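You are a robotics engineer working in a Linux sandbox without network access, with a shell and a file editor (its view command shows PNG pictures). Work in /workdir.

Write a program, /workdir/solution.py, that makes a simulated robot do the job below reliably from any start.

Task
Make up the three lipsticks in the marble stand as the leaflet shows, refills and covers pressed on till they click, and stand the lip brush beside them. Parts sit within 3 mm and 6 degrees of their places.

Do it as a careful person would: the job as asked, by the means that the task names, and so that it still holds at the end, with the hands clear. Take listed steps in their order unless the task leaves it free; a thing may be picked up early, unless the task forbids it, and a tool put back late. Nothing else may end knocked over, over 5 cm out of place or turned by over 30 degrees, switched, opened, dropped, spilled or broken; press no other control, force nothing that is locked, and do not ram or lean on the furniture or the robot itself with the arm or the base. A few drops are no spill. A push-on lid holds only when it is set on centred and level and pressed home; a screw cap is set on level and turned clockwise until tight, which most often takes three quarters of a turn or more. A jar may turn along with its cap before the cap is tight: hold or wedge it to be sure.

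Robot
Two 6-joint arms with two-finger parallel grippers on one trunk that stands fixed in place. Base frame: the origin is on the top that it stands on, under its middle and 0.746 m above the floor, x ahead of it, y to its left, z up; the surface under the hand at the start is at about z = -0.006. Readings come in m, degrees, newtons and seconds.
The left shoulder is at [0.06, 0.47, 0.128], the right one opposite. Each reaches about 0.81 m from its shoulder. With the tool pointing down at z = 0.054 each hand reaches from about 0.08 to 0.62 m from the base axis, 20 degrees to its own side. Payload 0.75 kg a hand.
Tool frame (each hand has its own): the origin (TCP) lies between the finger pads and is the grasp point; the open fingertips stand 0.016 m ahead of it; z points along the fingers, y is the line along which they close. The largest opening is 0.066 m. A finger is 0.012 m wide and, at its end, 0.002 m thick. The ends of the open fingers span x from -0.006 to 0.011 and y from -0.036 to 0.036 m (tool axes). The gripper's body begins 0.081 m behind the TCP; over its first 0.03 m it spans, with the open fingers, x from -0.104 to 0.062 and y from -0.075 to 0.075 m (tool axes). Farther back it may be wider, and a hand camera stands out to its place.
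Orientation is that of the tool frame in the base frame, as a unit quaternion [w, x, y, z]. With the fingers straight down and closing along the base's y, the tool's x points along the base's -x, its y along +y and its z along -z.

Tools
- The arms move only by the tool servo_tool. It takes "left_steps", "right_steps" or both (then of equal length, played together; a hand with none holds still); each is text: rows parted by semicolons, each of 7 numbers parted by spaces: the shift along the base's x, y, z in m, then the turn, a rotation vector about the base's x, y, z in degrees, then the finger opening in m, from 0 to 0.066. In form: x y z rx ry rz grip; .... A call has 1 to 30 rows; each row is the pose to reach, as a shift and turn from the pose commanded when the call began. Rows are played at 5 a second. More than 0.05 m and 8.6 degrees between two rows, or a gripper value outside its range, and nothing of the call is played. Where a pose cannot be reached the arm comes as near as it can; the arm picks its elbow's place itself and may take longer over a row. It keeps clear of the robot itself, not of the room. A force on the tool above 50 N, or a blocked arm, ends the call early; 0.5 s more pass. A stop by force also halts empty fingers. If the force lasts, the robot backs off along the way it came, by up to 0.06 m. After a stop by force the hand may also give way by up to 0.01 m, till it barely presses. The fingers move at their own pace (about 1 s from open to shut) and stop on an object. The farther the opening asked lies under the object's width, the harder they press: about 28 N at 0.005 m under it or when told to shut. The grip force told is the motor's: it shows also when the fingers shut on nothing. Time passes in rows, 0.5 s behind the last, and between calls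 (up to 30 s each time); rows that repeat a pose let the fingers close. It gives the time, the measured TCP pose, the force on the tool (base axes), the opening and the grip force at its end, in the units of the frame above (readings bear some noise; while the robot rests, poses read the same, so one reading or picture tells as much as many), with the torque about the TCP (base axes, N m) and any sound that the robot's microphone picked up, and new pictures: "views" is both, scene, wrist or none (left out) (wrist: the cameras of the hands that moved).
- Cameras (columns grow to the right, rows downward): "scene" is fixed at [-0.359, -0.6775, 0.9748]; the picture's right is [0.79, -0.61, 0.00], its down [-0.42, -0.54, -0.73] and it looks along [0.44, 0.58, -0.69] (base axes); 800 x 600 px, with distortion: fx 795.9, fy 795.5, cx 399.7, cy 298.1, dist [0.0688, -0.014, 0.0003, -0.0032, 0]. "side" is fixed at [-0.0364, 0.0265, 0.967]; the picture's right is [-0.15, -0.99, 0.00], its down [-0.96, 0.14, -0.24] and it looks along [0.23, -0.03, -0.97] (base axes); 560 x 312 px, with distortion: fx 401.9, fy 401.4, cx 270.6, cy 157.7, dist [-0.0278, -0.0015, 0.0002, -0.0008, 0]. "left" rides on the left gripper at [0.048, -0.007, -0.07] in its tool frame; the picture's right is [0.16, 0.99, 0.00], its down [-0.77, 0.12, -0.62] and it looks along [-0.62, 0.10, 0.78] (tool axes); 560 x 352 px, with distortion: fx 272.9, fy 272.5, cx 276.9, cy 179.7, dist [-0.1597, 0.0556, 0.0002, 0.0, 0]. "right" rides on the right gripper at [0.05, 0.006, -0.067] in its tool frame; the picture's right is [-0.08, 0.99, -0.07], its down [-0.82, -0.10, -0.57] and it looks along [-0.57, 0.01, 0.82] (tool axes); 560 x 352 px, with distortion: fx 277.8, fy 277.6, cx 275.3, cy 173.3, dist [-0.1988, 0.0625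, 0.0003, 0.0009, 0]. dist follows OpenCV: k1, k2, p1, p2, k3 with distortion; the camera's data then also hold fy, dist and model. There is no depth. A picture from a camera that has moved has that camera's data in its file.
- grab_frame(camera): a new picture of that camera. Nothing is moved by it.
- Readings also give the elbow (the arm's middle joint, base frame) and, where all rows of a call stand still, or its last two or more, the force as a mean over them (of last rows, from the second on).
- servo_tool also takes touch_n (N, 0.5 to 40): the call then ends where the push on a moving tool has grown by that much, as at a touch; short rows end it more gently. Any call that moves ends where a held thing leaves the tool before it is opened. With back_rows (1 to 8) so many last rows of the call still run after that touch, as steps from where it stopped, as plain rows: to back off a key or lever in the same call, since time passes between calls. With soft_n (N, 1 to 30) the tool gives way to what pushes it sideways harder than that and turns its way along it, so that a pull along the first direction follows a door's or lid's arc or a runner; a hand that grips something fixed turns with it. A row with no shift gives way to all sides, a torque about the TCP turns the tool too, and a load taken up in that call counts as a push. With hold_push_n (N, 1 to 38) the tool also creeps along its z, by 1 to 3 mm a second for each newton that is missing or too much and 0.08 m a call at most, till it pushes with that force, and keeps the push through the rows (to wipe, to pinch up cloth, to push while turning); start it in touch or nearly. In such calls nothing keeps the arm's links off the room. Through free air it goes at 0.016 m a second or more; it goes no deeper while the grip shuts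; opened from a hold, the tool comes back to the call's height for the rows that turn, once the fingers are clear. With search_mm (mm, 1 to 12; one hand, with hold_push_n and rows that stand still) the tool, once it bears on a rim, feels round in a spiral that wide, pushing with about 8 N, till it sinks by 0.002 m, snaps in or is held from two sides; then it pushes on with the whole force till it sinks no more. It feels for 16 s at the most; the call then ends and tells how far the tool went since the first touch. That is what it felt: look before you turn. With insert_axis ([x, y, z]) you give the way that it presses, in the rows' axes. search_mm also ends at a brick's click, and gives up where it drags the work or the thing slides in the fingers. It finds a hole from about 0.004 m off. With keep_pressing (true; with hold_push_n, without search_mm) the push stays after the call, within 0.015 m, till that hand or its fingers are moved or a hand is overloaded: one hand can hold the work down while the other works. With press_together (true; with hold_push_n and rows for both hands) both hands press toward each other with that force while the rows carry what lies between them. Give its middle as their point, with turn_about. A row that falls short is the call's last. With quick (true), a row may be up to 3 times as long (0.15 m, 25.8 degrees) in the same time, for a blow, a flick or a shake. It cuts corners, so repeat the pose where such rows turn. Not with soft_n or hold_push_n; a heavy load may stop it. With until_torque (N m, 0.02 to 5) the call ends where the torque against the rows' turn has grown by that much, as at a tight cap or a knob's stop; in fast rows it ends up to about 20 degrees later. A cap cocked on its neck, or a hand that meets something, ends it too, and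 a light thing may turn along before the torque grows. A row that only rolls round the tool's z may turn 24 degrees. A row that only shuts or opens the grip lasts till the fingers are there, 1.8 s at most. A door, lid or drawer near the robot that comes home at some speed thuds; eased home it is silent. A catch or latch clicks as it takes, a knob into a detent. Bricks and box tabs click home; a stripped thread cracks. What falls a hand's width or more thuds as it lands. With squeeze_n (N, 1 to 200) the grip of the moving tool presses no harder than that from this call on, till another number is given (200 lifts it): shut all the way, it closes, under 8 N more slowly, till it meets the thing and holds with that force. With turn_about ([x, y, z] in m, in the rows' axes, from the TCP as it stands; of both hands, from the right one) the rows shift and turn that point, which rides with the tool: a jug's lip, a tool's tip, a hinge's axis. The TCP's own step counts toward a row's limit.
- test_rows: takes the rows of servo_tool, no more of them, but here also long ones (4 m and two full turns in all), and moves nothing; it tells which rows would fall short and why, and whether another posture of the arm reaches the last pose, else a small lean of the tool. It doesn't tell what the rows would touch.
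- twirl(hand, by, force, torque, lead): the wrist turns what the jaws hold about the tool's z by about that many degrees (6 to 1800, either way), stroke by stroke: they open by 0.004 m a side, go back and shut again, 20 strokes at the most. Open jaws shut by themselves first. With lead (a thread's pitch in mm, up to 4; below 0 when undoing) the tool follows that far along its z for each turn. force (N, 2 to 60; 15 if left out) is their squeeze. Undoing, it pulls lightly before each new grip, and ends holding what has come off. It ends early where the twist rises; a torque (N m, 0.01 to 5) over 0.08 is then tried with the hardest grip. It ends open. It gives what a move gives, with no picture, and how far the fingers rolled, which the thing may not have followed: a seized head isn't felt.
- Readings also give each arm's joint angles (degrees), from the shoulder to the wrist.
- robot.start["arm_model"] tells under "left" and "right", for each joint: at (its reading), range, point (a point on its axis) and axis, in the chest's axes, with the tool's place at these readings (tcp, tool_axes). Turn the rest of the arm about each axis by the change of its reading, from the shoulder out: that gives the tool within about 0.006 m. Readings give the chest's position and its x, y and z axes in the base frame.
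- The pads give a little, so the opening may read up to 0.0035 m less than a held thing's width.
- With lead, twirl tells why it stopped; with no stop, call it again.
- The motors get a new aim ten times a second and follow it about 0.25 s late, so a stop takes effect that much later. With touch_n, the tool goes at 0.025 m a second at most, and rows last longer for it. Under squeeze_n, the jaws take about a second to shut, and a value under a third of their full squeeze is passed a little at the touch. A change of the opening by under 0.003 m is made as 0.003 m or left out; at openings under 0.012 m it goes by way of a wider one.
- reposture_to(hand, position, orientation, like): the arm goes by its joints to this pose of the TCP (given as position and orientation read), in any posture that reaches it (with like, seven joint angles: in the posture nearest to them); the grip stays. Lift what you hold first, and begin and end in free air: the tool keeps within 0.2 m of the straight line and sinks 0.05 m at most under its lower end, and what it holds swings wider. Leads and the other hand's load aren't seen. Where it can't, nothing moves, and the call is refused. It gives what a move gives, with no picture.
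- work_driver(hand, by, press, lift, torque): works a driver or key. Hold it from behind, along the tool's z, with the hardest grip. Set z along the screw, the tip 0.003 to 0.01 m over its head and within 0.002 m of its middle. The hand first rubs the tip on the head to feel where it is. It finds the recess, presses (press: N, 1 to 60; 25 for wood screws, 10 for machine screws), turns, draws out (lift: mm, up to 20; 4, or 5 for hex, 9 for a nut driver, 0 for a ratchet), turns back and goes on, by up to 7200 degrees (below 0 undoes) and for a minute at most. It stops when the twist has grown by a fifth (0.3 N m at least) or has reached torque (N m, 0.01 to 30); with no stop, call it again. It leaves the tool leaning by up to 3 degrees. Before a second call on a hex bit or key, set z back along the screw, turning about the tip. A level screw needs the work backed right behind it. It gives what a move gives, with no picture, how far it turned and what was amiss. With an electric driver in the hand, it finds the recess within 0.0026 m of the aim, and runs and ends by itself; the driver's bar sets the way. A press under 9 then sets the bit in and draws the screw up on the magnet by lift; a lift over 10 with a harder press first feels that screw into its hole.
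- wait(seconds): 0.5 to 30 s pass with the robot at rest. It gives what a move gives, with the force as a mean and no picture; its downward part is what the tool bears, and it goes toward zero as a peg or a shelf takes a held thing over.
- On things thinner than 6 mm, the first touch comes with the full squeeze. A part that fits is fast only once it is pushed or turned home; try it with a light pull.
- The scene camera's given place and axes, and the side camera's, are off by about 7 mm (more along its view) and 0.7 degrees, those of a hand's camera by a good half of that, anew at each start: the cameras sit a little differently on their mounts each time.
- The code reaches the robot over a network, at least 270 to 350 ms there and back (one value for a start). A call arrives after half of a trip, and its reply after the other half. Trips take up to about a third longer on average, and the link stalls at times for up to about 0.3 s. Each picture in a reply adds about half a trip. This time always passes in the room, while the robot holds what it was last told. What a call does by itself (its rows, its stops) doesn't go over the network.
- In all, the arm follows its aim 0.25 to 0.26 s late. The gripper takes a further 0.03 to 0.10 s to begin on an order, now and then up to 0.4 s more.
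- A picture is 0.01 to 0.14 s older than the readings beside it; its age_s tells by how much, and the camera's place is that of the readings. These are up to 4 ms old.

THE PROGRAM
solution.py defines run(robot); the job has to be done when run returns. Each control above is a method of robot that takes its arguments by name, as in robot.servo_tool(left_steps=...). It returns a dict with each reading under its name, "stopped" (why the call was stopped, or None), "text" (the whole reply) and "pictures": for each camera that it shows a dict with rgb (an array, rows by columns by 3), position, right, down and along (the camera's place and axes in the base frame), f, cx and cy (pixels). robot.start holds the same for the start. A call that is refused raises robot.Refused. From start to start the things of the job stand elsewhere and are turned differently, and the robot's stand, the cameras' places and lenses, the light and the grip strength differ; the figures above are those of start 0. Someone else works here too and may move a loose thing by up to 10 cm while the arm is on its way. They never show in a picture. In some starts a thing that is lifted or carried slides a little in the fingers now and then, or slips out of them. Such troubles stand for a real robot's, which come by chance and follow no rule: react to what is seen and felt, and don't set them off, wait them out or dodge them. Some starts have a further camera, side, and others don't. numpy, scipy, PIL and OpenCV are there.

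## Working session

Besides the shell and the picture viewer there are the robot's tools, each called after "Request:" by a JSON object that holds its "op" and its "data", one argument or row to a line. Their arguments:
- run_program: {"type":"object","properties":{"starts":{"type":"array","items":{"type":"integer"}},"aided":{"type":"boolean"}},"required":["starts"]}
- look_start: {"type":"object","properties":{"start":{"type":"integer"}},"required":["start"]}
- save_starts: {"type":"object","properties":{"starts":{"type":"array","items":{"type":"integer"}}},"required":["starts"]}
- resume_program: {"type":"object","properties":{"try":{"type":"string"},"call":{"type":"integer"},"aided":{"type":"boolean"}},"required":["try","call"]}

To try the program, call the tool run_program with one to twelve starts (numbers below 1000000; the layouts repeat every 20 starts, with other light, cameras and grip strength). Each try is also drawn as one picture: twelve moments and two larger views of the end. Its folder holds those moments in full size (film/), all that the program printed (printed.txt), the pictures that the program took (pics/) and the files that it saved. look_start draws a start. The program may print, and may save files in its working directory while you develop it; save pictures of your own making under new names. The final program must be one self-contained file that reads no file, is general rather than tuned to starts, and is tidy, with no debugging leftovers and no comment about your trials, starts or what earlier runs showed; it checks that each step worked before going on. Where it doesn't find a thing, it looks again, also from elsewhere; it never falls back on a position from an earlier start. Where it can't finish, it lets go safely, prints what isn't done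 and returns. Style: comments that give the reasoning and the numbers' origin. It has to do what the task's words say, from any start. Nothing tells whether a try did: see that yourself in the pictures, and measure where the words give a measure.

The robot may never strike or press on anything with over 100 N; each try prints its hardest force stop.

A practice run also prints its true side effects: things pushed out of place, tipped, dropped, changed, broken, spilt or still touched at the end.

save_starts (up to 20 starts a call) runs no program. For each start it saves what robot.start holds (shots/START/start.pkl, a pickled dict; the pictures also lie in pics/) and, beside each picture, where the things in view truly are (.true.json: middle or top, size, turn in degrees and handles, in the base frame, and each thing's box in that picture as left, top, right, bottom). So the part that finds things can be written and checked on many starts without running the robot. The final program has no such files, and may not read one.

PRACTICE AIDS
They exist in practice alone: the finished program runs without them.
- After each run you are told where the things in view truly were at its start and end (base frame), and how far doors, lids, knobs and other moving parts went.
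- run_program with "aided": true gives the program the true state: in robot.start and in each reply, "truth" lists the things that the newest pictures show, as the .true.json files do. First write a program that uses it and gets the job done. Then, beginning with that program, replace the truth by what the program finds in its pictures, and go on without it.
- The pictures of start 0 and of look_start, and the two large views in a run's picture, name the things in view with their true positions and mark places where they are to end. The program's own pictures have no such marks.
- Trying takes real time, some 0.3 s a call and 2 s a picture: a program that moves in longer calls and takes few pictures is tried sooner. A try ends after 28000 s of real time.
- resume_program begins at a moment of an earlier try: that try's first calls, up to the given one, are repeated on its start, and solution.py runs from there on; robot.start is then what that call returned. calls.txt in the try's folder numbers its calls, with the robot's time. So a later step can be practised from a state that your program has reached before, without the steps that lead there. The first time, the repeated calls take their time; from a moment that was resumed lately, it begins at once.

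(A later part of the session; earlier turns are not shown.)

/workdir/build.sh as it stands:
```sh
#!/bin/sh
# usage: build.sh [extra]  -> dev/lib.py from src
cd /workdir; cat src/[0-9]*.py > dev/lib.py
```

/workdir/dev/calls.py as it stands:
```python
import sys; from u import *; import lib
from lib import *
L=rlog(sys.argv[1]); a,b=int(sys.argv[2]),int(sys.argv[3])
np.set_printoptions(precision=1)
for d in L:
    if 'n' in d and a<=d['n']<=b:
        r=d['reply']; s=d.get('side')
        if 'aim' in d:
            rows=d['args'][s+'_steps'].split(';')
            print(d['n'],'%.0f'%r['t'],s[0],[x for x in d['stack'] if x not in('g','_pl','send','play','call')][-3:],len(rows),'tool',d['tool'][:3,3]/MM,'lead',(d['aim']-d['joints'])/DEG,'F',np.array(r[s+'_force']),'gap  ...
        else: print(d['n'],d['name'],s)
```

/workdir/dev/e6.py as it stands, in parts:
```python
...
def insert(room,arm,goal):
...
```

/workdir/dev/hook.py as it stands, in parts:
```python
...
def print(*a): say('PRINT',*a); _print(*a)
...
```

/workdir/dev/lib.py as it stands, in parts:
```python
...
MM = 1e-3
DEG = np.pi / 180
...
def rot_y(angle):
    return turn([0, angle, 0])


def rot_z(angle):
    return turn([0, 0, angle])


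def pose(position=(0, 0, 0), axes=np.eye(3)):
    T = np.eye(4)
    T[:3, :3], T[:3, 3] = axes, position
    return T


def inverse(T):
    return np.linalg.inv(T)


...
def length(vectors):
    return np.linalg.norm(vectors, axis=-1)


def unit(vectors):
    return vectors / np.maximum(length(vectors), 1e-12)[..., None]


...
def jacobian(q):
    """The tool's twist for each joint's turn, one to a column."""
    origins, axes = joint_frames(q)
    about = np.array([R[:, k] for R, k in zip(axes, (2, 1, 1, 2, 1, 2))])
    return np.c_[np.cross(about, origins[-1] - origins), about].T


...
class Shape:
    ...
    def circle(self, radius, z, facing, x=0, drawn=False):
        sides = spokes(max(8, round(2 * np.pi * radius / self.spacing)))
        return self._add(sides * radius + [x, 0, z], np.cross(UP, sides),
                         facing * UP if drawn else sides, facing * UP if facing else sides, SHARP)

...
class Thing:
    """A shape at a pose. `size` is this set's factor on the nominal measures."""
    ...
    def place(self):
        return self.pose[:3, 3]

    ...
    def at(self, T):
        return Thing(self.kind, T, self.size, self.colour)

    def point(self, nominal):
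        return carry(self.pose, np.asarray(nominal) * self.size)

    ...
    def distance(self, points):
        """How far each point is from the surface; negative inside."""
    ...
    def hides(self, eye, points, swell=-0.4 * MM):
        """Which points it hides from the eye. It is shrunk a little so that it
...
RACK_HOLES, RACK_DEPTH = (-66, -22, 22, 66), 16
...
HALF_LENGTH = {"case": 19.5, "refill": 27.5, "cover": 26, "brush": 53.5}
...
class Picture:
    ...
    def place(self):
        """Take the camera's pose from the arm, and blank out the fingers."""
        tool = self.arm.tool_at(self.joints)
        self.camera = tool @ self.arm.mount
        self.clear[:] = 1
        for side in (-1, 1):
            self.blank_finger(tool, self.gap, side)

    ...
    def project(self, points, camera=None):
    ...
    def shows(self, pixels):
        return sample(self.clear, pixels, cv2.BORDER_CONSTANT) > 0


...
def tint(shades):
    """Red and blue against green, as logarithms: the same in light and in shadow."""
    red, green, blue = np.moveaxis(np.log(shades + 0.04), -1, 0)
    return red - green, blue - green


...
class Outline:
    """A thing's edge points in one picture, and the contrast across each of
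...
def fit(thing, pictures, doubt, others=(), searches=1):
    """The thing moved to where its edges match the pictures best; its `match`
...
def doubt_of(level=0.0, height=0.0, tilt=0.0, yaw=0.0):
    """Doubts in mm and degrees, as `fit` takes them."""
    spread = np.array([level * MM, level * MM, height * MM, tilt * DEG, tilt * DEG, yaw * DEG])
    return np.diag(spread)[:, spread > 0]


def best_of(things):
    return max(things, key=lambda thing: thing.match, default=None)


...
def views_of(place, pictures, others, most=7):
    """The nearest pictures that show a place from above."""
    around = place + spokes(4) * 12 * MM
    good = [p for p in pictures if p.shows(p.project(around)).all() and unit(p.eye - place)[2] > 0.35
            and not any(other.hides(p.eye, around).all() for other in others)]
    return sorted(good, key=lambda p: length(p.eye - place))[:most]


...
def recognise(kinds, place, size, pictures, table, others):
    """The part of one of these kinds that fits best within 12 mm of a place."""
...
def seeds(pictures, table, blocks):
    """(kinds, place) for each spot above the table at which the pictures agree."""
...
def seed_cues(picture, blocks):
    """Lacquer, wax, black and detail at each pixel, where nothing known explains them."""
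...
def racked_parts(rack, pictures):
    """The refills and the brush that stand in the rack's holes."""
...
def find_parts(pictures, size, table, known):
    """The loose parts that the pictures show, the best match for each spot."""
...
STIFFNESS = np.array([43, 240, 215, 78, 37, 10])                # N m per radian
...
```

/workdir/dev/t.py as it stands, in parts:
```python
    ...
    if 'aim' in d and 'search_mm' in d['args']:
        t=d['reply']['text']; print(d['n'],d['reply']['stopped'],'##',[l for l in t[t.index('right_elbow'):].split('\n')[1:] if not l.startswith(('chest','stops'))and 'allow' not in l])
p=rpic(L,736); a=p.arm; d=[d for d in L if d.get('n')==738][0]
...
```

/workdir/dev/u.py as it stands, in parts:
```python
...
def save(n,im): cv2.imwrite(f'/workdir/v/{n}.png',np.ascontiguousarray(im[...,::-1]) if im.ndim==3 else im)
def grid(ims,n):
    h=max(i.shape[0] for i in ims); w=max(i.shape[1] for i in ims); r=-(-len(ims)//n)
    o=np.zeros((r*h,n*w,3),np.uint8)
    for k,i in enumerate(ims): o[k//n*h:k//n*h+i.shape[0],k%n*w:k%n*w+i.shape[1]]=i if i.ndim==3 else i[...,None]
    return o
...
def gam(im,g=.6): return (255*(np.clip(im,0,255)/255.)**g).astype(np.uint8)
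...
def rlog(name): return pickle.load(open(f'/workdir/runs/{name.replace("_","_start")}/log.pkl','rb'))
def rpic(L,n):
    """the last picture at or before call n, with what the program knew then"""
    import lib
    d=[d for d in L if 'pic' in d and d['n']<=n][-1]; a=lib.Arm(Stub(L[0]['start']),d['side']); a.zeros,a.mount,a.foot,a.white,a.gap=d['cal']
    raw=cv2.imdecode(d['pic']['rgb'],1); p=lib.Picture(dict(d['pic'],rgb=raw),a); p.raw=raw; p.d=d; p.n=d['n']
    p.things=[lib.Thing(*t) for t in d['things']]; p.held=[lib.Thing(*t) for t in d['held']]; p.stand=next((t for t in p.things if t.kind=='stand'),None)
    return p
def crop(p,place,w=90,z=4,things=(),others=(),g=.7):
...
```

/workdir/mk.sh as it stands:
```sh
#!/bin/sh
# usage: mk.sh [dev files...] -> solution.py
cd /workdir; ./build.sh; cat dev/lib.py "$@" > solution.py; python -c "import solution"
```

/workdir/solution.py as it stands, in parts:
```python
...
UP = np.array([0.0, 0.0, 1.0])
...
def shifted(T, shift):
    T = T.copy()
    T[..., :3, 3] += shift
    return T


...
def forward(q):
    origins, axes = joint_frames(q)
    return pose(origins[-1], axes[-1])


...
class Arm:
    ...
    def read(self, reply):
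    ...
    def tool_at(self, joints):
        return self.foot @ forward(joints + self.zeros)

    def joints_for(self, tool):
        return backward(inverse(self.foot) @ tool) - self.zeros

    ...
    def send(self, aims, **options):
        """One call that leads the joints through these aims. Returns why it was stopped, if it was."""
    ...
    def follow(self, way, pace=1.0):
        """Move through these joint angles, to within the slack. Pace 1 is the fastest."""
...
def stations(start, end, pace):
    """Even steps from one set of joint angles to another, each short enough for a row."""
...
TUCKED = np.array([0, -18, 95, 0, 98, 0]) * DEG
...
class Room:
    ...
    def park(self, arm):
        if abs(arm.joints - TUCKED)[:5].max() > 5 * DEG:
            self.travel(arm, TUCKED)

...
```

View /workdir/runs/010_start2/film.png

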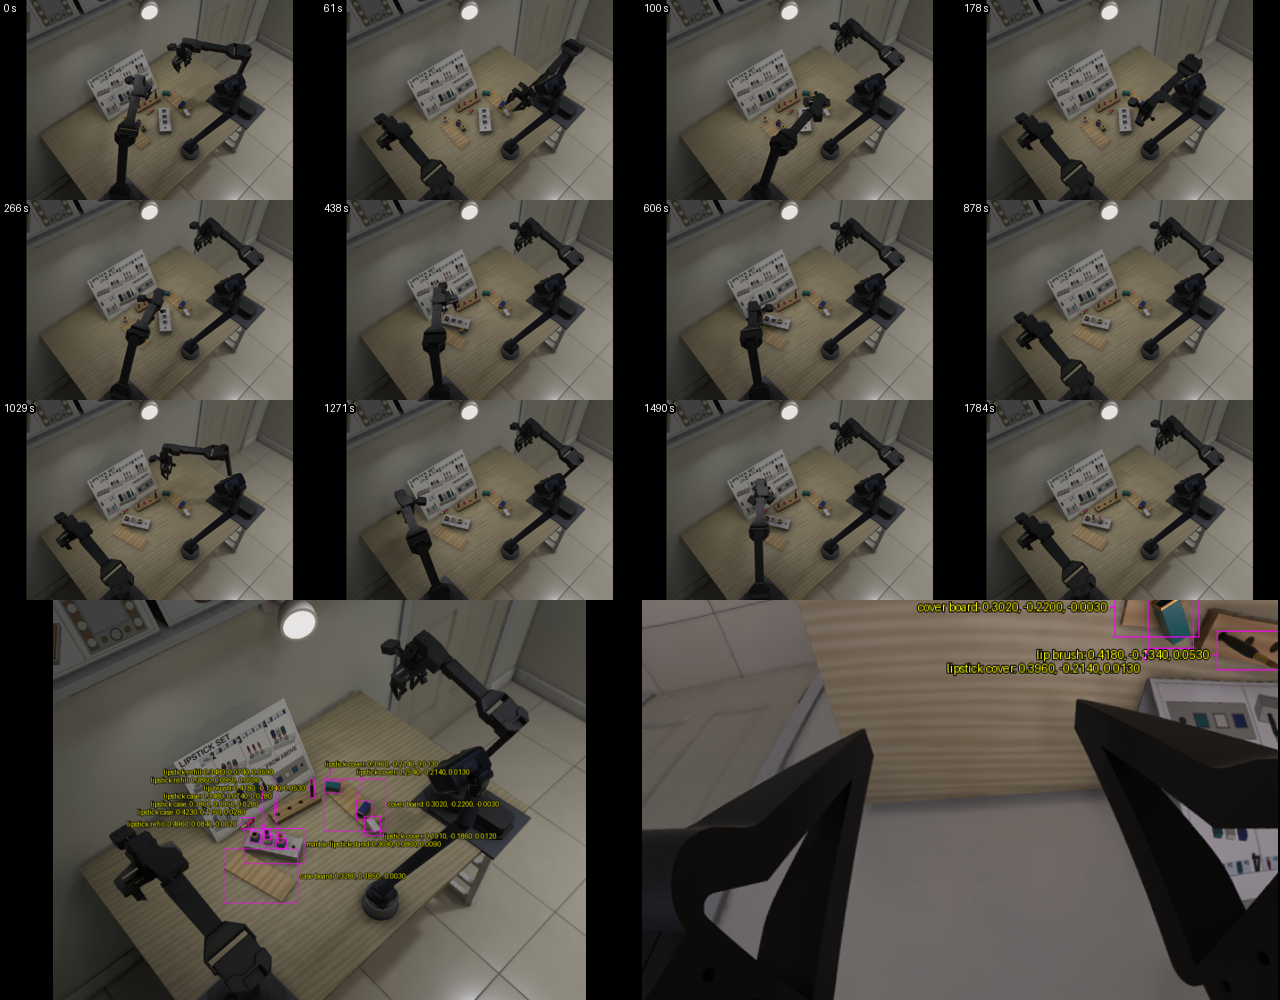

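```bash
cd /workdir/dev; python calls.py 010_2 148 163 q; python - <<'E'
from u import *
L=rlog('010_2')
for d in L:
    if d.get('n') in (160,): print(d['args'])
E
```

```text
148 344 l ['set_in', 'settle', 'creep'] 3 tool [301.9 -84.9  62.9] lead [-0.  -2.2 -0.  -0.  -0.5 -0.3] F [ 3.5 -9.7 -1.1] gap 24.2   ('q', array([-69.1,  43.8,  56.1,   7.7,  63.3, -29.9]))
149 346 l ['set_in', 'sink', 'creep'] 4 tool [302.2 -86.2  60.8] lead [-0.1 -0.3 -0.1  0.  -0.3 -0.2] F [ 0.4 -0.8  2.6] gap 24.2   ('q', array([-69.1,  43.8,  56.7,   7.7,  62.2, -30.2]))
150 347 l ['set_in', 'sink', 'creep'] 3 tool [302.6 -86.6  60.8] lead [-0.1 -0.2 -0.6  0.1 -0.2  0.1] F [-0.8  5.1  0.1] gap 24.2   ('q', array([-69.1,  43.8,  56.7,   7.8,  62. , -30.4]))
151 349 l ['set_in', 'sink', 'creep'] 3 tool [302.6 -86.7  60.9] lead [-0.1 -0.2 -0.5  0.1 -0.1 -0.2] F [-0.5  3.   0.8] gap 24.2   ('q', array([-69.1,  43.8,  56.6,   7.7,  62. , -30. ]))
152 367 l ['set_in', 'sink', 'search'] 2 tool [301.8 -86.1  46.9] lead [-0.1 -0.  -3.8 -0.   3.9 -0.5] F [ 0.9 -5.3  8.2] gap 24.2   ('q', array([-69. ,  43.6,  59.9,   7.8,  58. , -29.7]))
153 369 l ['set_in', 'let_go', 'press'] 2 tool [301.8 -86.1  47.3] lead [-0.1 -0.4 -2.3 -0.1  2.1 -0.2] F [-0.5  0.2 12. ] gap 24.2   ('q', array([-69. ,  42.6,  62.1,   7.9,  55.4, -29.7]))
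154 371 l ['set_in', 'let_go', 'set_fingers'] 2 tool [301.7 -86.1  47.3] lead [-0.1 -0.4 -2.3 -0.1  2.1 -0.2] F [ 0.4 -0.7  0.6] gap 40.2   ('q', array([-69. ,  42.6,  62.1,   7.9,  55.4, -29.7]))
155 374 l ['set_in', 'let_go', 'creep'] 8 tool [301.3 -80.7  55.6] lead [-0.3 -2.  -4.1 -0.1  3.   0.1] F [ 0.5 -2.  -3.4] gap 40.2   ('q', array([-68.7,  41. ,  63.4,   7.5,  55.9, -29.1]))
156 375 l ['set_in', 'rise', 'follow'] 5 tool [300.9 -73.5  63.1] lead [-0.3 -1.7 -4.7 -0.3  3.7  0.2] F [ 0.  -1.6 -2.2] gap 40.2   ('q', array([-68.5,  39.9,  63.5,   7.2,  58.2, -28.2]))
157 grab_frame left
158 grab_frame right
159 380 r ['park', 'travel', 'follow'] 15 tool [ 339.  -465.4  304.2] lead [ 0.1 -0.9  0.2 -0.3 -0.5  0.4] F [2.8 0.7 2.8] gap 66.0   ('q', array([ -0.1, -17.9,  94.5,   0.3,  98.2,  -0.4]))
160 383 l ['come_down', 'travel', 'follow'] 9 tool [439.3 134.4  67.9] lead [-0.7 -1.8 -3.  -0.1  2.8 -0.4] F [ 4.1 -3.8 -1.3] gap 37.2   ('q', array([-41.5,  34.2,  70.2,  -1.2,  76.2,  -3. ]))
161 385 l ['pick_up', 'come_down', 'follow'] 3 tool [439.4 134.1  63.9] lead [-0.7 -0.5 -2.2  0.   1.6 -0.9] F [ 0.8 -0.3  9.5] gap 37.1   ('q', array([-41.5,  33.8,  71.7,  -1.3,  74.2,  -2.5]))
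162 grab_frame left
163 386 l ['do_step', 'back_off', 'press'] 1 tool [439.5 134.2  64. ] lead [-0.5 -0.8 -1.8 -0.   1.5 -0.7] F [ 3.  -1.7  7.8] gap 37.1   ('q', array([-41.5,  33.7,  71.8,  -1.3,  74.1,  -2.5]))
{'left_steps': '0.00016 0.00634 -0.02993 1.25037 0.37084 -0.09735 0.03684;0.03216 0.03687 -0.02671 4.39290 1.76798 1.06614 0.03684;0.06049 0.06905 -0.02295 7.25612 3.57393 2.04328 0.03684;0.08517 0.10249 -0.01863 9.79295 5.74811 2.83256 0.03684;0.10622 0.13679 -0.01372 11.96109 8.24505 3.43376 0.03684;0.12373 0.17160 -0.00822 13.72355 11.01492 3.84796 0.03684;0.13782 0.20657 -0.00213 15.04913 14.00410 4.07759 0.03684;0.13782 0.20657 -0.00213 15.04913 14.00410 4.07759 0.03684;0.13782 0.20657 -0.00213 15.04913 14.00410 4.07759 0.03684'}
```

```bash
cd /workdir/dev; cat > t30.py <<'E'
import sys; from u import *
from lib import *
np.set_printoptions(precision=2)
for run,hi in (('010_3',9999),('010_5',185),('010_0',490)):
  L=rlog(run)
  for side in ('left','right'):
    D=[d for d in L if 'aim' in d and d['side']==side and 60<d['n']<hi]
    lead=np.array([d['aim']-d['joints'] for d in D])/DEG
    W=np.array([np.r_[d['reply'].get(side+'_mean force',d['reply'][side+'_force']),d['reply'][side+'_moment']] for d in D]); mean=np.array([side+'_mean force' in d['reply'] for d in D])
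    tau=np.array([jacobian(d['joints']).T@w for d,w in zip(D,W)])
    res=lead+tau/STIFFNESS/DEG
    print(run,side,len(D),'mean',res.mean(0),'sd',res.std(0),'lead sd',lead.std(0),'fitK',np.array([-1/np.polyfit(tau[:,j],lead[:,j]*DEG,1)[0] for j in range(6)]).round())
E
python t30.py
```

```text
010_3 left 182 mean [-0.   -0.8  -0.34 -0.04 -0.34 -0.1 ] sd [0.43 0.71 0.37 0.46 1.27 0.54] lead sd [0.15 0.8  0.49 0.45 0.33 0.5 ] fitK [2394.  222.  226. 7293. -857.  -39.]
010_3 right 272 mean [-0.02 -0.84  0.24 -0.03 -0.51 -0.17] sd [0.56 0.75 0.66 0.47 1.43 0.65] lead sd [0.21 0.9  0.74 0.55 0.71 0.64] fitK [-2671.   243.   231.    99.   498.    35.]
010_5 left 65 mean [ 0.03 -0.76 -0.03 -0.09 -0.54 -0.  ] sd [0.47 0.68 0.71 0.59 1.32 0.62] lead sd [0.32 0.76 0.78 0.6  0.83 0.62] fitK [-926.  113.  185.   97. -429.   18.]
010_5 right 19 mean [-0.1  -0.74 -0.34 -0.01  0.19  0.06] sd [0.79 0.6  0.46 0.46 1.22 0.34] lead sd [0.28 0.66 0.58 0.44 0.29 0.33] fitK [1114.   62.  158.  301. 1261.   73.]
010_0 left 206 mean [-0.02 -0.76 -0.34  0.   -0.19 -0.01] sd [0.46 0.62 0.36 0.28 1.23 0.32] lead sd [0.17 0.7  0.49 0.27 0.3  0.28] fitK [ 1270.   176.   214.   718. -1027.   -78.]
010_0 right 98 mean [ 0.01 -0.78 -0.27  0.09 -0.08 -0.11] sd [0.56 0.68 0.4  0.25 1.35 0.32] lead sd [0.18 0.75 0.56 0.27 0.29 0.28] fitK [43167.   248.   195.    75.  -391.   -59.]
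```

```bash
cd /workdir; cp solution.py /tmp/sol010.py; cat > dev/x_sync.py <<'E'

def run(robot):
    np.set_printoptions(suppress=True,linewidth=200,precision=2)
    room=Room(robot)
    for a in room.arms: room.park(a)
    arm=room.arms[0]
    def tail(r):
        t=r['text']; return [l for l in t[t.index('right_elbow'):].split('\n')[1:] if not l.startswith(('chest','stops'))and 'allow' not in l]
    def probe(name):
        leads=[]; base=arm.aim.copy()
        for k in range(4):
            s=(-1)**k
            arm.send(stations(arm.aim,base+s*3*DEG,0.5)+stations(base+s*3*DEG,base,0.1)+[base]); leads.append((arm.aim-arm.joints)/DEG)
        print(name,np.mean(leads,0),(leads[0]-leads[1])/2)
    probe('start')
    def told(q):
        return np.insert(q/DEG*[-1,1,1,-1,1,-1],2,0).tolist()
    for k in range(2):
        q=TUCKED+k*np.array([-20,15,-10,20,-10,40])*DEG
        arm.follow([q])
        T=forward(q); t0=arm.joints.copy()
        r=robot.reposture_to(hand='left',position=(T[:3,3]+arm.shoulder).tolist(),orientation=np.roll(Rotation.from_matrix(T[:3,:3]).as_quat(),1).tolist(),like=told(q))
        arm.read(r); print(r['t'],tail(r),(q-arm.joints)/DEG); arm.aim=q
        probe('reposture')
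    for k in range(3):
        rows=stations(arm.aim,arm.joints_for(shifted(arm.tool_at(arm.aim),-.02*UP)),0.05)
        st=arm.send(rows,touch_n=0.5); print(st,(rows[-1]-arm.joints)/DEG)
        probe('touch')
    print(robot.test_rows(left_steps='-0.3 -0.35 0 0 0 0 0.06')['text'][-400:])
E
./mk.sh dev/x_sync.py
```

```text
(no output)
```

Request:
{"op": "run_program", "data": {
  "starts": [5],
  "aided": true
}}

```text
start 5: the program ran to its end; ended at 117 s after 34 calls; force stops 0; side effects: none; picture: runs/011_start5/film.png
truly, at the start (base frame, m): marble lipstick stand middle [0.226, 0.013, 0.006], turned -18.0 degrees; lipstick case middle [0.35, 0.219, 0.016], turned 30.0 degrees; lipstick case middle [0.178, 0.195, 0.016], turned 72.0 degrees; lipstick case middle [0.188, 0.118, 0.01], turned 96.0 degrees; lip brush middle [0.349, -0.084, 0.046], turned -19.0 degrees; lipstick refill middle [0.355, -0.001, 0.021], turned 33.0 degrees; lipstick cover middle [0.379, -0.184, 0.009], turned 2.0 degrees; lipstick refill middle [0.352, -0.042, 0.021], turned 62.0 degrees; lipstick cover middle [0.173, -0.174, 0.009], turned 171.0 degrees; lipstick refill middle [0.358, 0.04, 0.021], turned 30.0 degrees; lipstick cover middle [0.283, -0.194, 0.009], turned -114.0 degrees; refill rack middle [0.353, -0.022, 0.001], turned -94.0 degrees; case board middle [0.263, 0.19, -0.005], turned -85.0 degrees; lipstick leaflet middle [0.547, -0.04, 0.124], turned -88.0 degrees; cover board middle [0.277, -0.176, -0.005], turned -93.0 degrees
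truly, at the end (base frame, m): marble lipstick stand middle [0.226, 0.013, 0.006], turned -18.0 degrees; lipstick case middle [0.35, 0.219, 0.016], turned 30.0 degrees; lipstick case middle [0.178, 0.195, 0.016], turned 72.0 degrees; lipstick case middle [0.188, 0.118, 0.01], turned 96.0 degrees; lip brush middle [0.349, -0.084, 0.046], turned -19.0 degrees; lipstick refill middle [0.355, -0.001, 0.021], turned 33.0 degrees; lipstick cover middle [0.379, -0.184, 0.009], turned 2.0 degrees; lipstick refill middle [0.352, -0.042, 0.021], turned 62.0 degrees; lipstick cover middle [0.173, -0.174, 0.009], turned 171.0 degrees; lipstick refill middle [0.358, 0.04, 0.021], turned 30.0 degrees; lipstick cover middle [0.283, -0.194, 0.009], turned -114.0 degrees; case board middle [0.263, 0.19, -0.005], turned -85.0 degrees; cover board middle [0.277, -0.176, -0.005], turned -93.0 degrees
start [-0.   -0.49 -0.2  -0.03 -0.36 -0.09] [ 0.01 -0.39 -0.26 -0.14 -0.27  0.05]
24.5 [] [ 0.08 -0.04  0.04  0.16  0.05 -0.1 ]
reposture [ 0.12 -0.49 -0.49 -0.1  -0.06  0.25] [-0.03 -0.59 -0.33 -0.17 -0.21 -0.05]
44.3 [] [ 0.12 -0.19 -0.72  0.11 -0.02  0.2 ]
reposture [ 0.13 -0.81 -0.5   0.03 -0.07  0.05] [-0.1  -0.63 -0.41 -0.26 -0.13 -0.1 ]
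stopped in row 2 (left hand): the force on the tool changed by as much as was asked; the commanded pose now lies on the row's line, as far along as the tool got [ 0.13 -0.74  3.8   0.21 -3.45 -1.54]
touch [-0.12 -0.52  0.88 -0.02 -1.04 -0.12] [-0.1  -0.63 -0.28 -0.3  -0.25 -0.2 ]
stopped in row 9 (left hand): the force on the tool changed by as much as was asked; the commanded pose now lies on the row's line, as far along as the tool got [ 0.08 -0.14  1.93  0.09 -1.66 -0.53]
touch [-0.16 -0.46  0.47 -0.15 -0.63 -0.15] [-0.09 -0.7  -0.23 -0.05 -0.33 -0.15]
stopped in row 3 (left hand): the force on the tool changed by as much as was asked; the commanded pose now lies on the row's line, as far along as the tool got [-0.26 -0.14  4.57  0.11 -4.21 -1.62]
touch [ 0.04 -0.75  0.87 -0.03 -0.81 -0.05] [-0.22 -0.65 -0.28 -0.04 -0.23 -0.35]
every row is in reach
```

```bash
cd /workdir/dev; cat >> u.py <<'E'
def truth_at(L,lo,hi):
    """true things shown in calls lo..hi (latest wins)"""
    T=[]
    for d in L:
        if lo<=d.get('n',-1)<=hi:
            for t in d['reply'].get('truth') or []:
                single=not t['name'].endswith(('case','refill','cover'))
                T=[o for o in T if not(o['name']==t['name'] and (single or np.linalg.norm(np.subtract(o['centre'],t['centre']))<.008))]+[t]
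    return T
def groups(L,word):
    """lists of call numbers of the pictures taken within each call of a function"""
    G=[[]]
    for d in L:
        if 'pic' in d and word in d['stack']: G[-1].append(d['n'])
        elif G[-1] and ('n' in d and word not in d['stack'] or 'say' in d and word in d['say'].lower()): G.append([])
    return [g for g in G if g]
E
cat > t31.py <<'E'
import sys,time; from u import *
import lib; from lib import *
np.set_printoptions(precision=0)
for run in sys.argv[1:]:
  L=rlog(run)
  for g in groups(L,'survey'):
    if len(g)<12: continue
    P=[rpic(L,n) for n in g]; after=rpic(L,min([d['n'] for d in L if 'pic' in d and d['n']>g[-1]] or [g[-1]])); T=truth_at(L,g[0],g[-1]); table=after.d['table']
    stand=after.stand; rack=[t for t in after.things if t.kind=='rack'][0]
    fix=[t for t in after.things if t.kind in('pole','foot','stand','leaflet','rack') or (t.colour and stand.distance(t.place*[1,1,0]+UP*(stand.place[2]-.005))<0)]
    loose=[t for t in T if t['name'].split()[-1] in HALF_LENGTH and not any(f.kind==t['name'].split()[-1] and length(f.place-t['centre'])<.012 for f in fix)]
    def label(p):
        t=min(loose,key=lambda t:length(p.place-t['centre'])+(not t['name'].endswith(p.kind)),default=None); return '' if t and t['name'].endswith(p.kind) and length(p.place-t['centre'])<.012 else '!'
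    t0=time.time(); rk=[]
    for x in RACK_HOLES:
        st=[Thing(kind, pose(rack.point(np.array([x, 0, HALF_LENGTH[kind] - RACK_DEPTH]) * MM)),rack.size) for kind in ("refill", "brush")]
        v=views_of(st[0].place,P,()); b=best_of(fit(p,v,doubt_of(1,1,2),[rack]) for p in st); rk.append('%s%s%.2f'%(label(b),b.kind[:2],b.match))
    parts=racked_parts(rack,P); found=find_parts(P,stand.size,table,fix+parts)
    miss=[t for t in loose if not any(t['name'].endswith(p.kind) and length(p.place-t['centre'])<.012 and p.match>.3 for p in parts+found)]
    print(run,g[-1],*rk,'|',*['%s%s%.2f'%(label(b),b.kind[:2],b.match) for b in found],'MISS' if miss else '',*[(t['name'][-6:],np.array(t['centre'])/MM) for t in miss],flush=True)
E
export OMP_NUM_THREADS=1 OPENBLAS_NUM_THREADS=1; (python t31.py 010_0 > /tmp/a.txt &  python t31.py 010_2 010_5 > /tmp/b.txt; wait); cat /tmp/a.txt /tmp/b.txt
```

```text
010_0 89 re0.48 !br0.08 re0.57 br0.58 | co0.65 ca0.63 ca0.58 co0.57 co0.52 ca0.34 !re0.30 MISS ('refill', array([360., -11.,   1.])) ('refill', array([318.,  57.,  26.]))
010_0 287 re0.65 !br0.10 re0.60 br0.58 | co0.60 co0.57 co0.48 re0.46 
010_0 350 re0.64 !re0.12 re0.52 br0.62 | co0.64 co0.56 co0.51 re0.39 
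010_0 632 !br0.16 !br0.13 !br0.10 br0.49 | co0.66 co0.59 co0.53 MISS (' brush', array([301., -76.,  52.]))
010_0 714 !br0.10 !re0.08 !re0.08 br0.53 | co0.63 co0.56 co0.50 !co0.44 
010_0 783 !br0.14 !br0.13 !br0.18 br0.49 | co0.59 co0.58 co0.50 MISS (' brush', array([301., -76.,  52.]))
010_0 1008 !br0.13 !br0.10 !br0.15 br0.55 | 
010_0 1157 !br0.11 !br0.10 !br0.18 !re0.06 | MISS (' brush', array([228.,  20.,  56.]))
010_0 1204 !br0.11 !br0.12 !br0.14 !br0.17 | MISS (' brush', array([228.,  20.,  56.]))
010_0 1294 !br0.09 !br0.11 !br0.10 !br0.11 | MISS (' brush', array([220.,  39.,  56.]))
010_0 1337 !br0.10 !br0.09 !re0.09 !br0.12 | MISS (' brush', array([220.,  39.,  56.]))
010_0 1445 !re0.07 !br0.09 !br0.09 !br0.11 | MISS (' brush', array([320., 485., 299.]))
010_2 91 re0.71 re0.72 !re0.10 br0.65 | co0.64 ca0.61 re0.60 ca0.60 co0.57 co0.54 ca0.37 
010_2 202 re0.73 re0.69 !re0.10 br0.61 | co0.71 co0.64 re0.63 ca0.62 co0.53 ca0.43 !br0.32 
010_2 365 re0.75 re0.74 !br0.15 br0.57 | co0.66 co0.66 co0.52 MISS ('refill', array([496.,  84.,   2.]))
010_2 423 re0.73 re0.67 !br0.18 br0.56 | co0.71 co0.52 co0.51 MISS ('refill', array([496.,  84.,   2.]))
010_2 483 re0.53 re0.71 !br0.15 br0.65 | co0.64 co0.62 re0.62 co0.49 !br0.43 
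010_2 550 re0.75 re0.71 !br0.18 br0.66 | co0.66 co0.57 co0.45 MISS ('refill', array([496.,  84.,   2.]))
010_2 609 re0.74 re0.70 !br0.19 br0.55 | re0.69 co0.63 co0.59 co0.48 !br0.20 
010_2 766 !br0.10 !br0.11 !re0.10 br0.60 | co0.63 co0.60 co0.49 MISS ('refill', array([496.,  84.,   2.]))
010_5 91 re0.72 re0.67 re0.53 br0.64 | co0.70 co0.65 ca0.64 co0.58 ca0.53 ca0.44 
010_5 671 !br0.10 !br0.13 !br0.11 !br0.13 | MISS (' brush', array([288.,  -7.,  50.]))
```

```bash
cd /workdir/dev; cat > t.py <<'E'
import sys,time; from u import *
import lib; from lib import *
ims=[]
for run,last,pl in (('010_0',89,[.360,-.011,.002]),('010_2',365,[.498,.089,.002])):
    L=rlog(run); g=[g for g in groups(L,'survey') if g[-1]==last][0]; P=[rpic(L,n) for n in g]; pl=np.array(pl); after=rpic(L,last+9)
    row=[]
    for p in P:
        if p.shows(p.project(pl)[None])[0]:
            im=crop(p,pl,52,3); hid=[t.kind[:2] for t in after.things if t.kind in('stand','rack','leaflet') and t.hides(p.eye,pl[None],.002)[0]]
            cv2.putText(im,'%.2f %s'%(unit(p.eye-pl)[2],''.join(hid)),(3,150),0,.5,(0,255,255)); row.append(im)
    print(len(row)); ims+=row+[row[0]*0]*(-len(row)%8)
save('a',grid(ims,8))
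E
python t.py
```

```text
8
5
```

View /workdir/v/a.png

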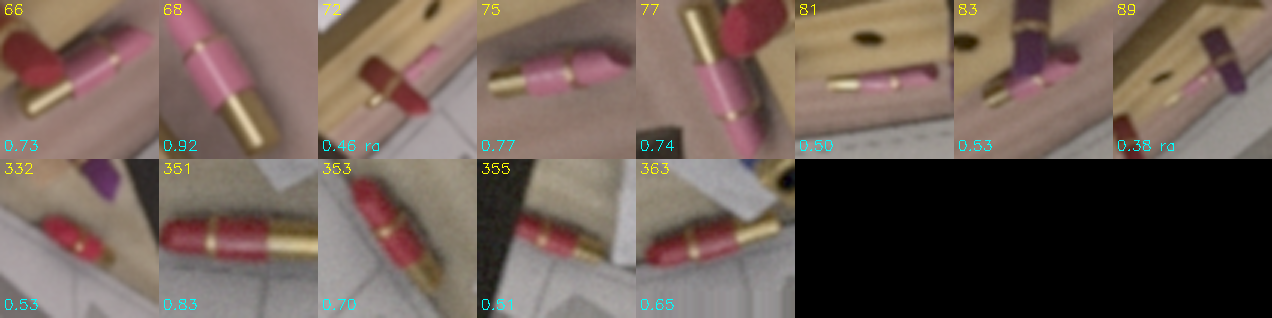

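```bash
cd /workdir/dev; cat > t.py <<'E'
import sys,time; from u import *
import lib; from lib import *
np.set_printoptions(precision=2)
ims=[]
for run,last,pl in (('010_0',89,[.360,-.011,.002]),('010_2',365,[.498,.089,.002])):
    L=rlog(run); g=[g for g in groups(L,'survey') if g[-1]==last][0]; P=[rpic(L,n) for n in g]; pl=np.array(pl); after=rpic(L,last+9); table=after.d['table']
    fix=[t for t in after.things if t.kind in('pole','foot','stand','leaflet','rack') or t.colour and t.kind=='case' and run=='010_2']; rack=fix[5]
    fix+=racked_parts(rack,P)
    S=seeds(P,table,fix); print([(k[0][:2],(p[:2]/MM).round().tolist()) for k,p in S if k[0]=='refill'])
    r=recognise(['refill'],pl+[0,0,.01],after.stand.size,P,table,fix); print(r and (r.match,r.place),'leaf dist',fix[4].distance(pl), [p.n for p in views_of(pl+[0,0,.01],P,fix)])
    for p in P:
        if p.n in (68,75,351,353):
            sh=p.rgb/p.white; ims+=[gam(p.raw,.7),(np.clip(np.moveaxis(seed_cues(p,fix)[:3],0,-1),0,1)*255).astype(np.uint8)]; print(p.n,p.white,'table tint',np.median(tint(sh),axis=(1,2)))
save('a',cv2.resize(grid(ims,4),None,fx=.6,fy=.6,interpolation=cv2.INTER_AREA))
E
python t.py
```

```text
[('re', [360.0, -3.0]), ('re', [315.0, 60.0]), ('re', [360.0, 99.0]), ('re', [315.0, 60.0])]
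(np.float64(0.07622718296667269), array([ 0.35, -0.01,  0.  ])) leaf dist 0.054001949722562816 [68, 77, 75, 66, 83, 81, 72]
68 [155.26 146.83 151.75] table tint [ 0.15 -0.1 ]
75 [151.97 148.5  145.94] table tint [ 0.09 -0.08]
[]
(np.float64(0.6618788039215235), array([ 0.5 ,  0.09, -0.  ])) leaf dist 0.009496948982541114 [351, 353, 363]
351 [132.17 130.32 133.87] table tint [ 0.04 -0.1 ]
353 [132.17 130.32 133.87] table tint [ 0.04 -0.13]
```

View /workdir/v/a.png

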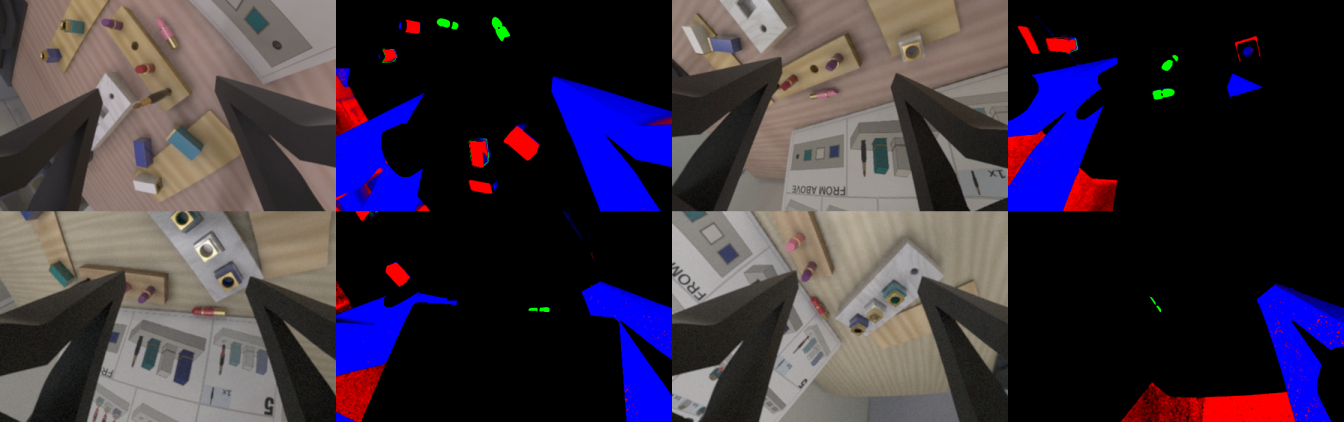

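```bash
cd /workdir/dev; cat >> u.py <<'E'
def true_in(p,kind,near,T=None):
    """true part nearest to a place, carried into the program's frame by way of the stand"""
    import lib
    from lib import pose,rot_z,rot_y,DEG
    T=T or p.d['reply']['truth']; st=[t for t in T if t['name'].endswith('stand')][0]
    M=p.stand.pose@np.linalg.inv(pose([*st['centre'][:2],st['foot_top_z'][1]],rot_z(st['yaw']*DEG)))
    c=[lib.Thing(kind,M@pose(t['centre'],rot_z(t['yaw']*DEG)@rot_y(t['tilt']*DEG*(t['tilt']>10))),p.stand.size) for t in T if t['name'].endswith(kind)]
    return min(c,key=lambda t:np.linalg.norm(t.place-near))
def upright_crop(p,t,z=4.5,half=(22,62),things=()):
    import lib
    a,b=p.project(t.point([[0,0,-.05],[0,0,.05]])); d=(b-a)/100; c=p.project(t.place); e=np.array([-d[1],d[0]])
    xs,ys=np.arange(-half[0],half[0],1/z),np.arange(half[1],-half[1],-1/z)
    px=c+xs[None,:,None]*e+ys[:,None,None]*d
    im=gam(cv2.remap(p.raw,px.astype(np.float32),None,cv2.INTER_CUBIC),.6)
    for th in things:
        for u in lib.Outline(th,p,(),2).pixels:
            x,y=((u-c)@e/(d@d)+half[0])*z,(half[1]-(u-c)@d/(d@d))*z; cv2.circle(im,(int(x),int(y)),1,(0,255,0),-1)
    cv2.putText(im,str(p.n),(3,14),0,.5,(255,255,0)); return im
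E
cat > t.py <<'E'
import sys,time; from u import *
import lib; from lib import *
ims=[]
for run,ns in (('010_5',(606,612,626,675,680,718)),('010_3',(9999,))):
    L=rlog(run)
    for n in ns:
        p=rpic(L,n); t=true_in(p,'brush',p.stand.place,truth_at(L,p.n-1,p.n)); 
        st=fit(p.stand,[p],doubt_of(1.5,1,.3,.7),[t]); t=t.at(st.pose@inverse(p.stand.pose)@t.pose)
        ims.append(upright_crop(p,t,5,(18,62),[t]))
    print([t for t in truth_at(L,0,99) if 'brush' in t['name']],p.stand.size)
save('a',grid(ims,7))
E
python t.py
```

```text
[{'name': 'lip brush', 'centre': [0.349, -0.084, 0.046], 'size': [0.012, 0.012, 0.101], 'yaw': -19.0, 'tilt': 0, 'foot_top_z': [-0.005, 0.096]}] 0.9520871736446874
[{'name': 'lip brush', 'centre': [0.37, -0.082, 0.055], 'size': [0.013, 0.013, 0.112], 'yaw': 95.0, 'tilt': 0, 'foot_top_z': [-0.001, 0.111]}] 1.0379178022511095
```

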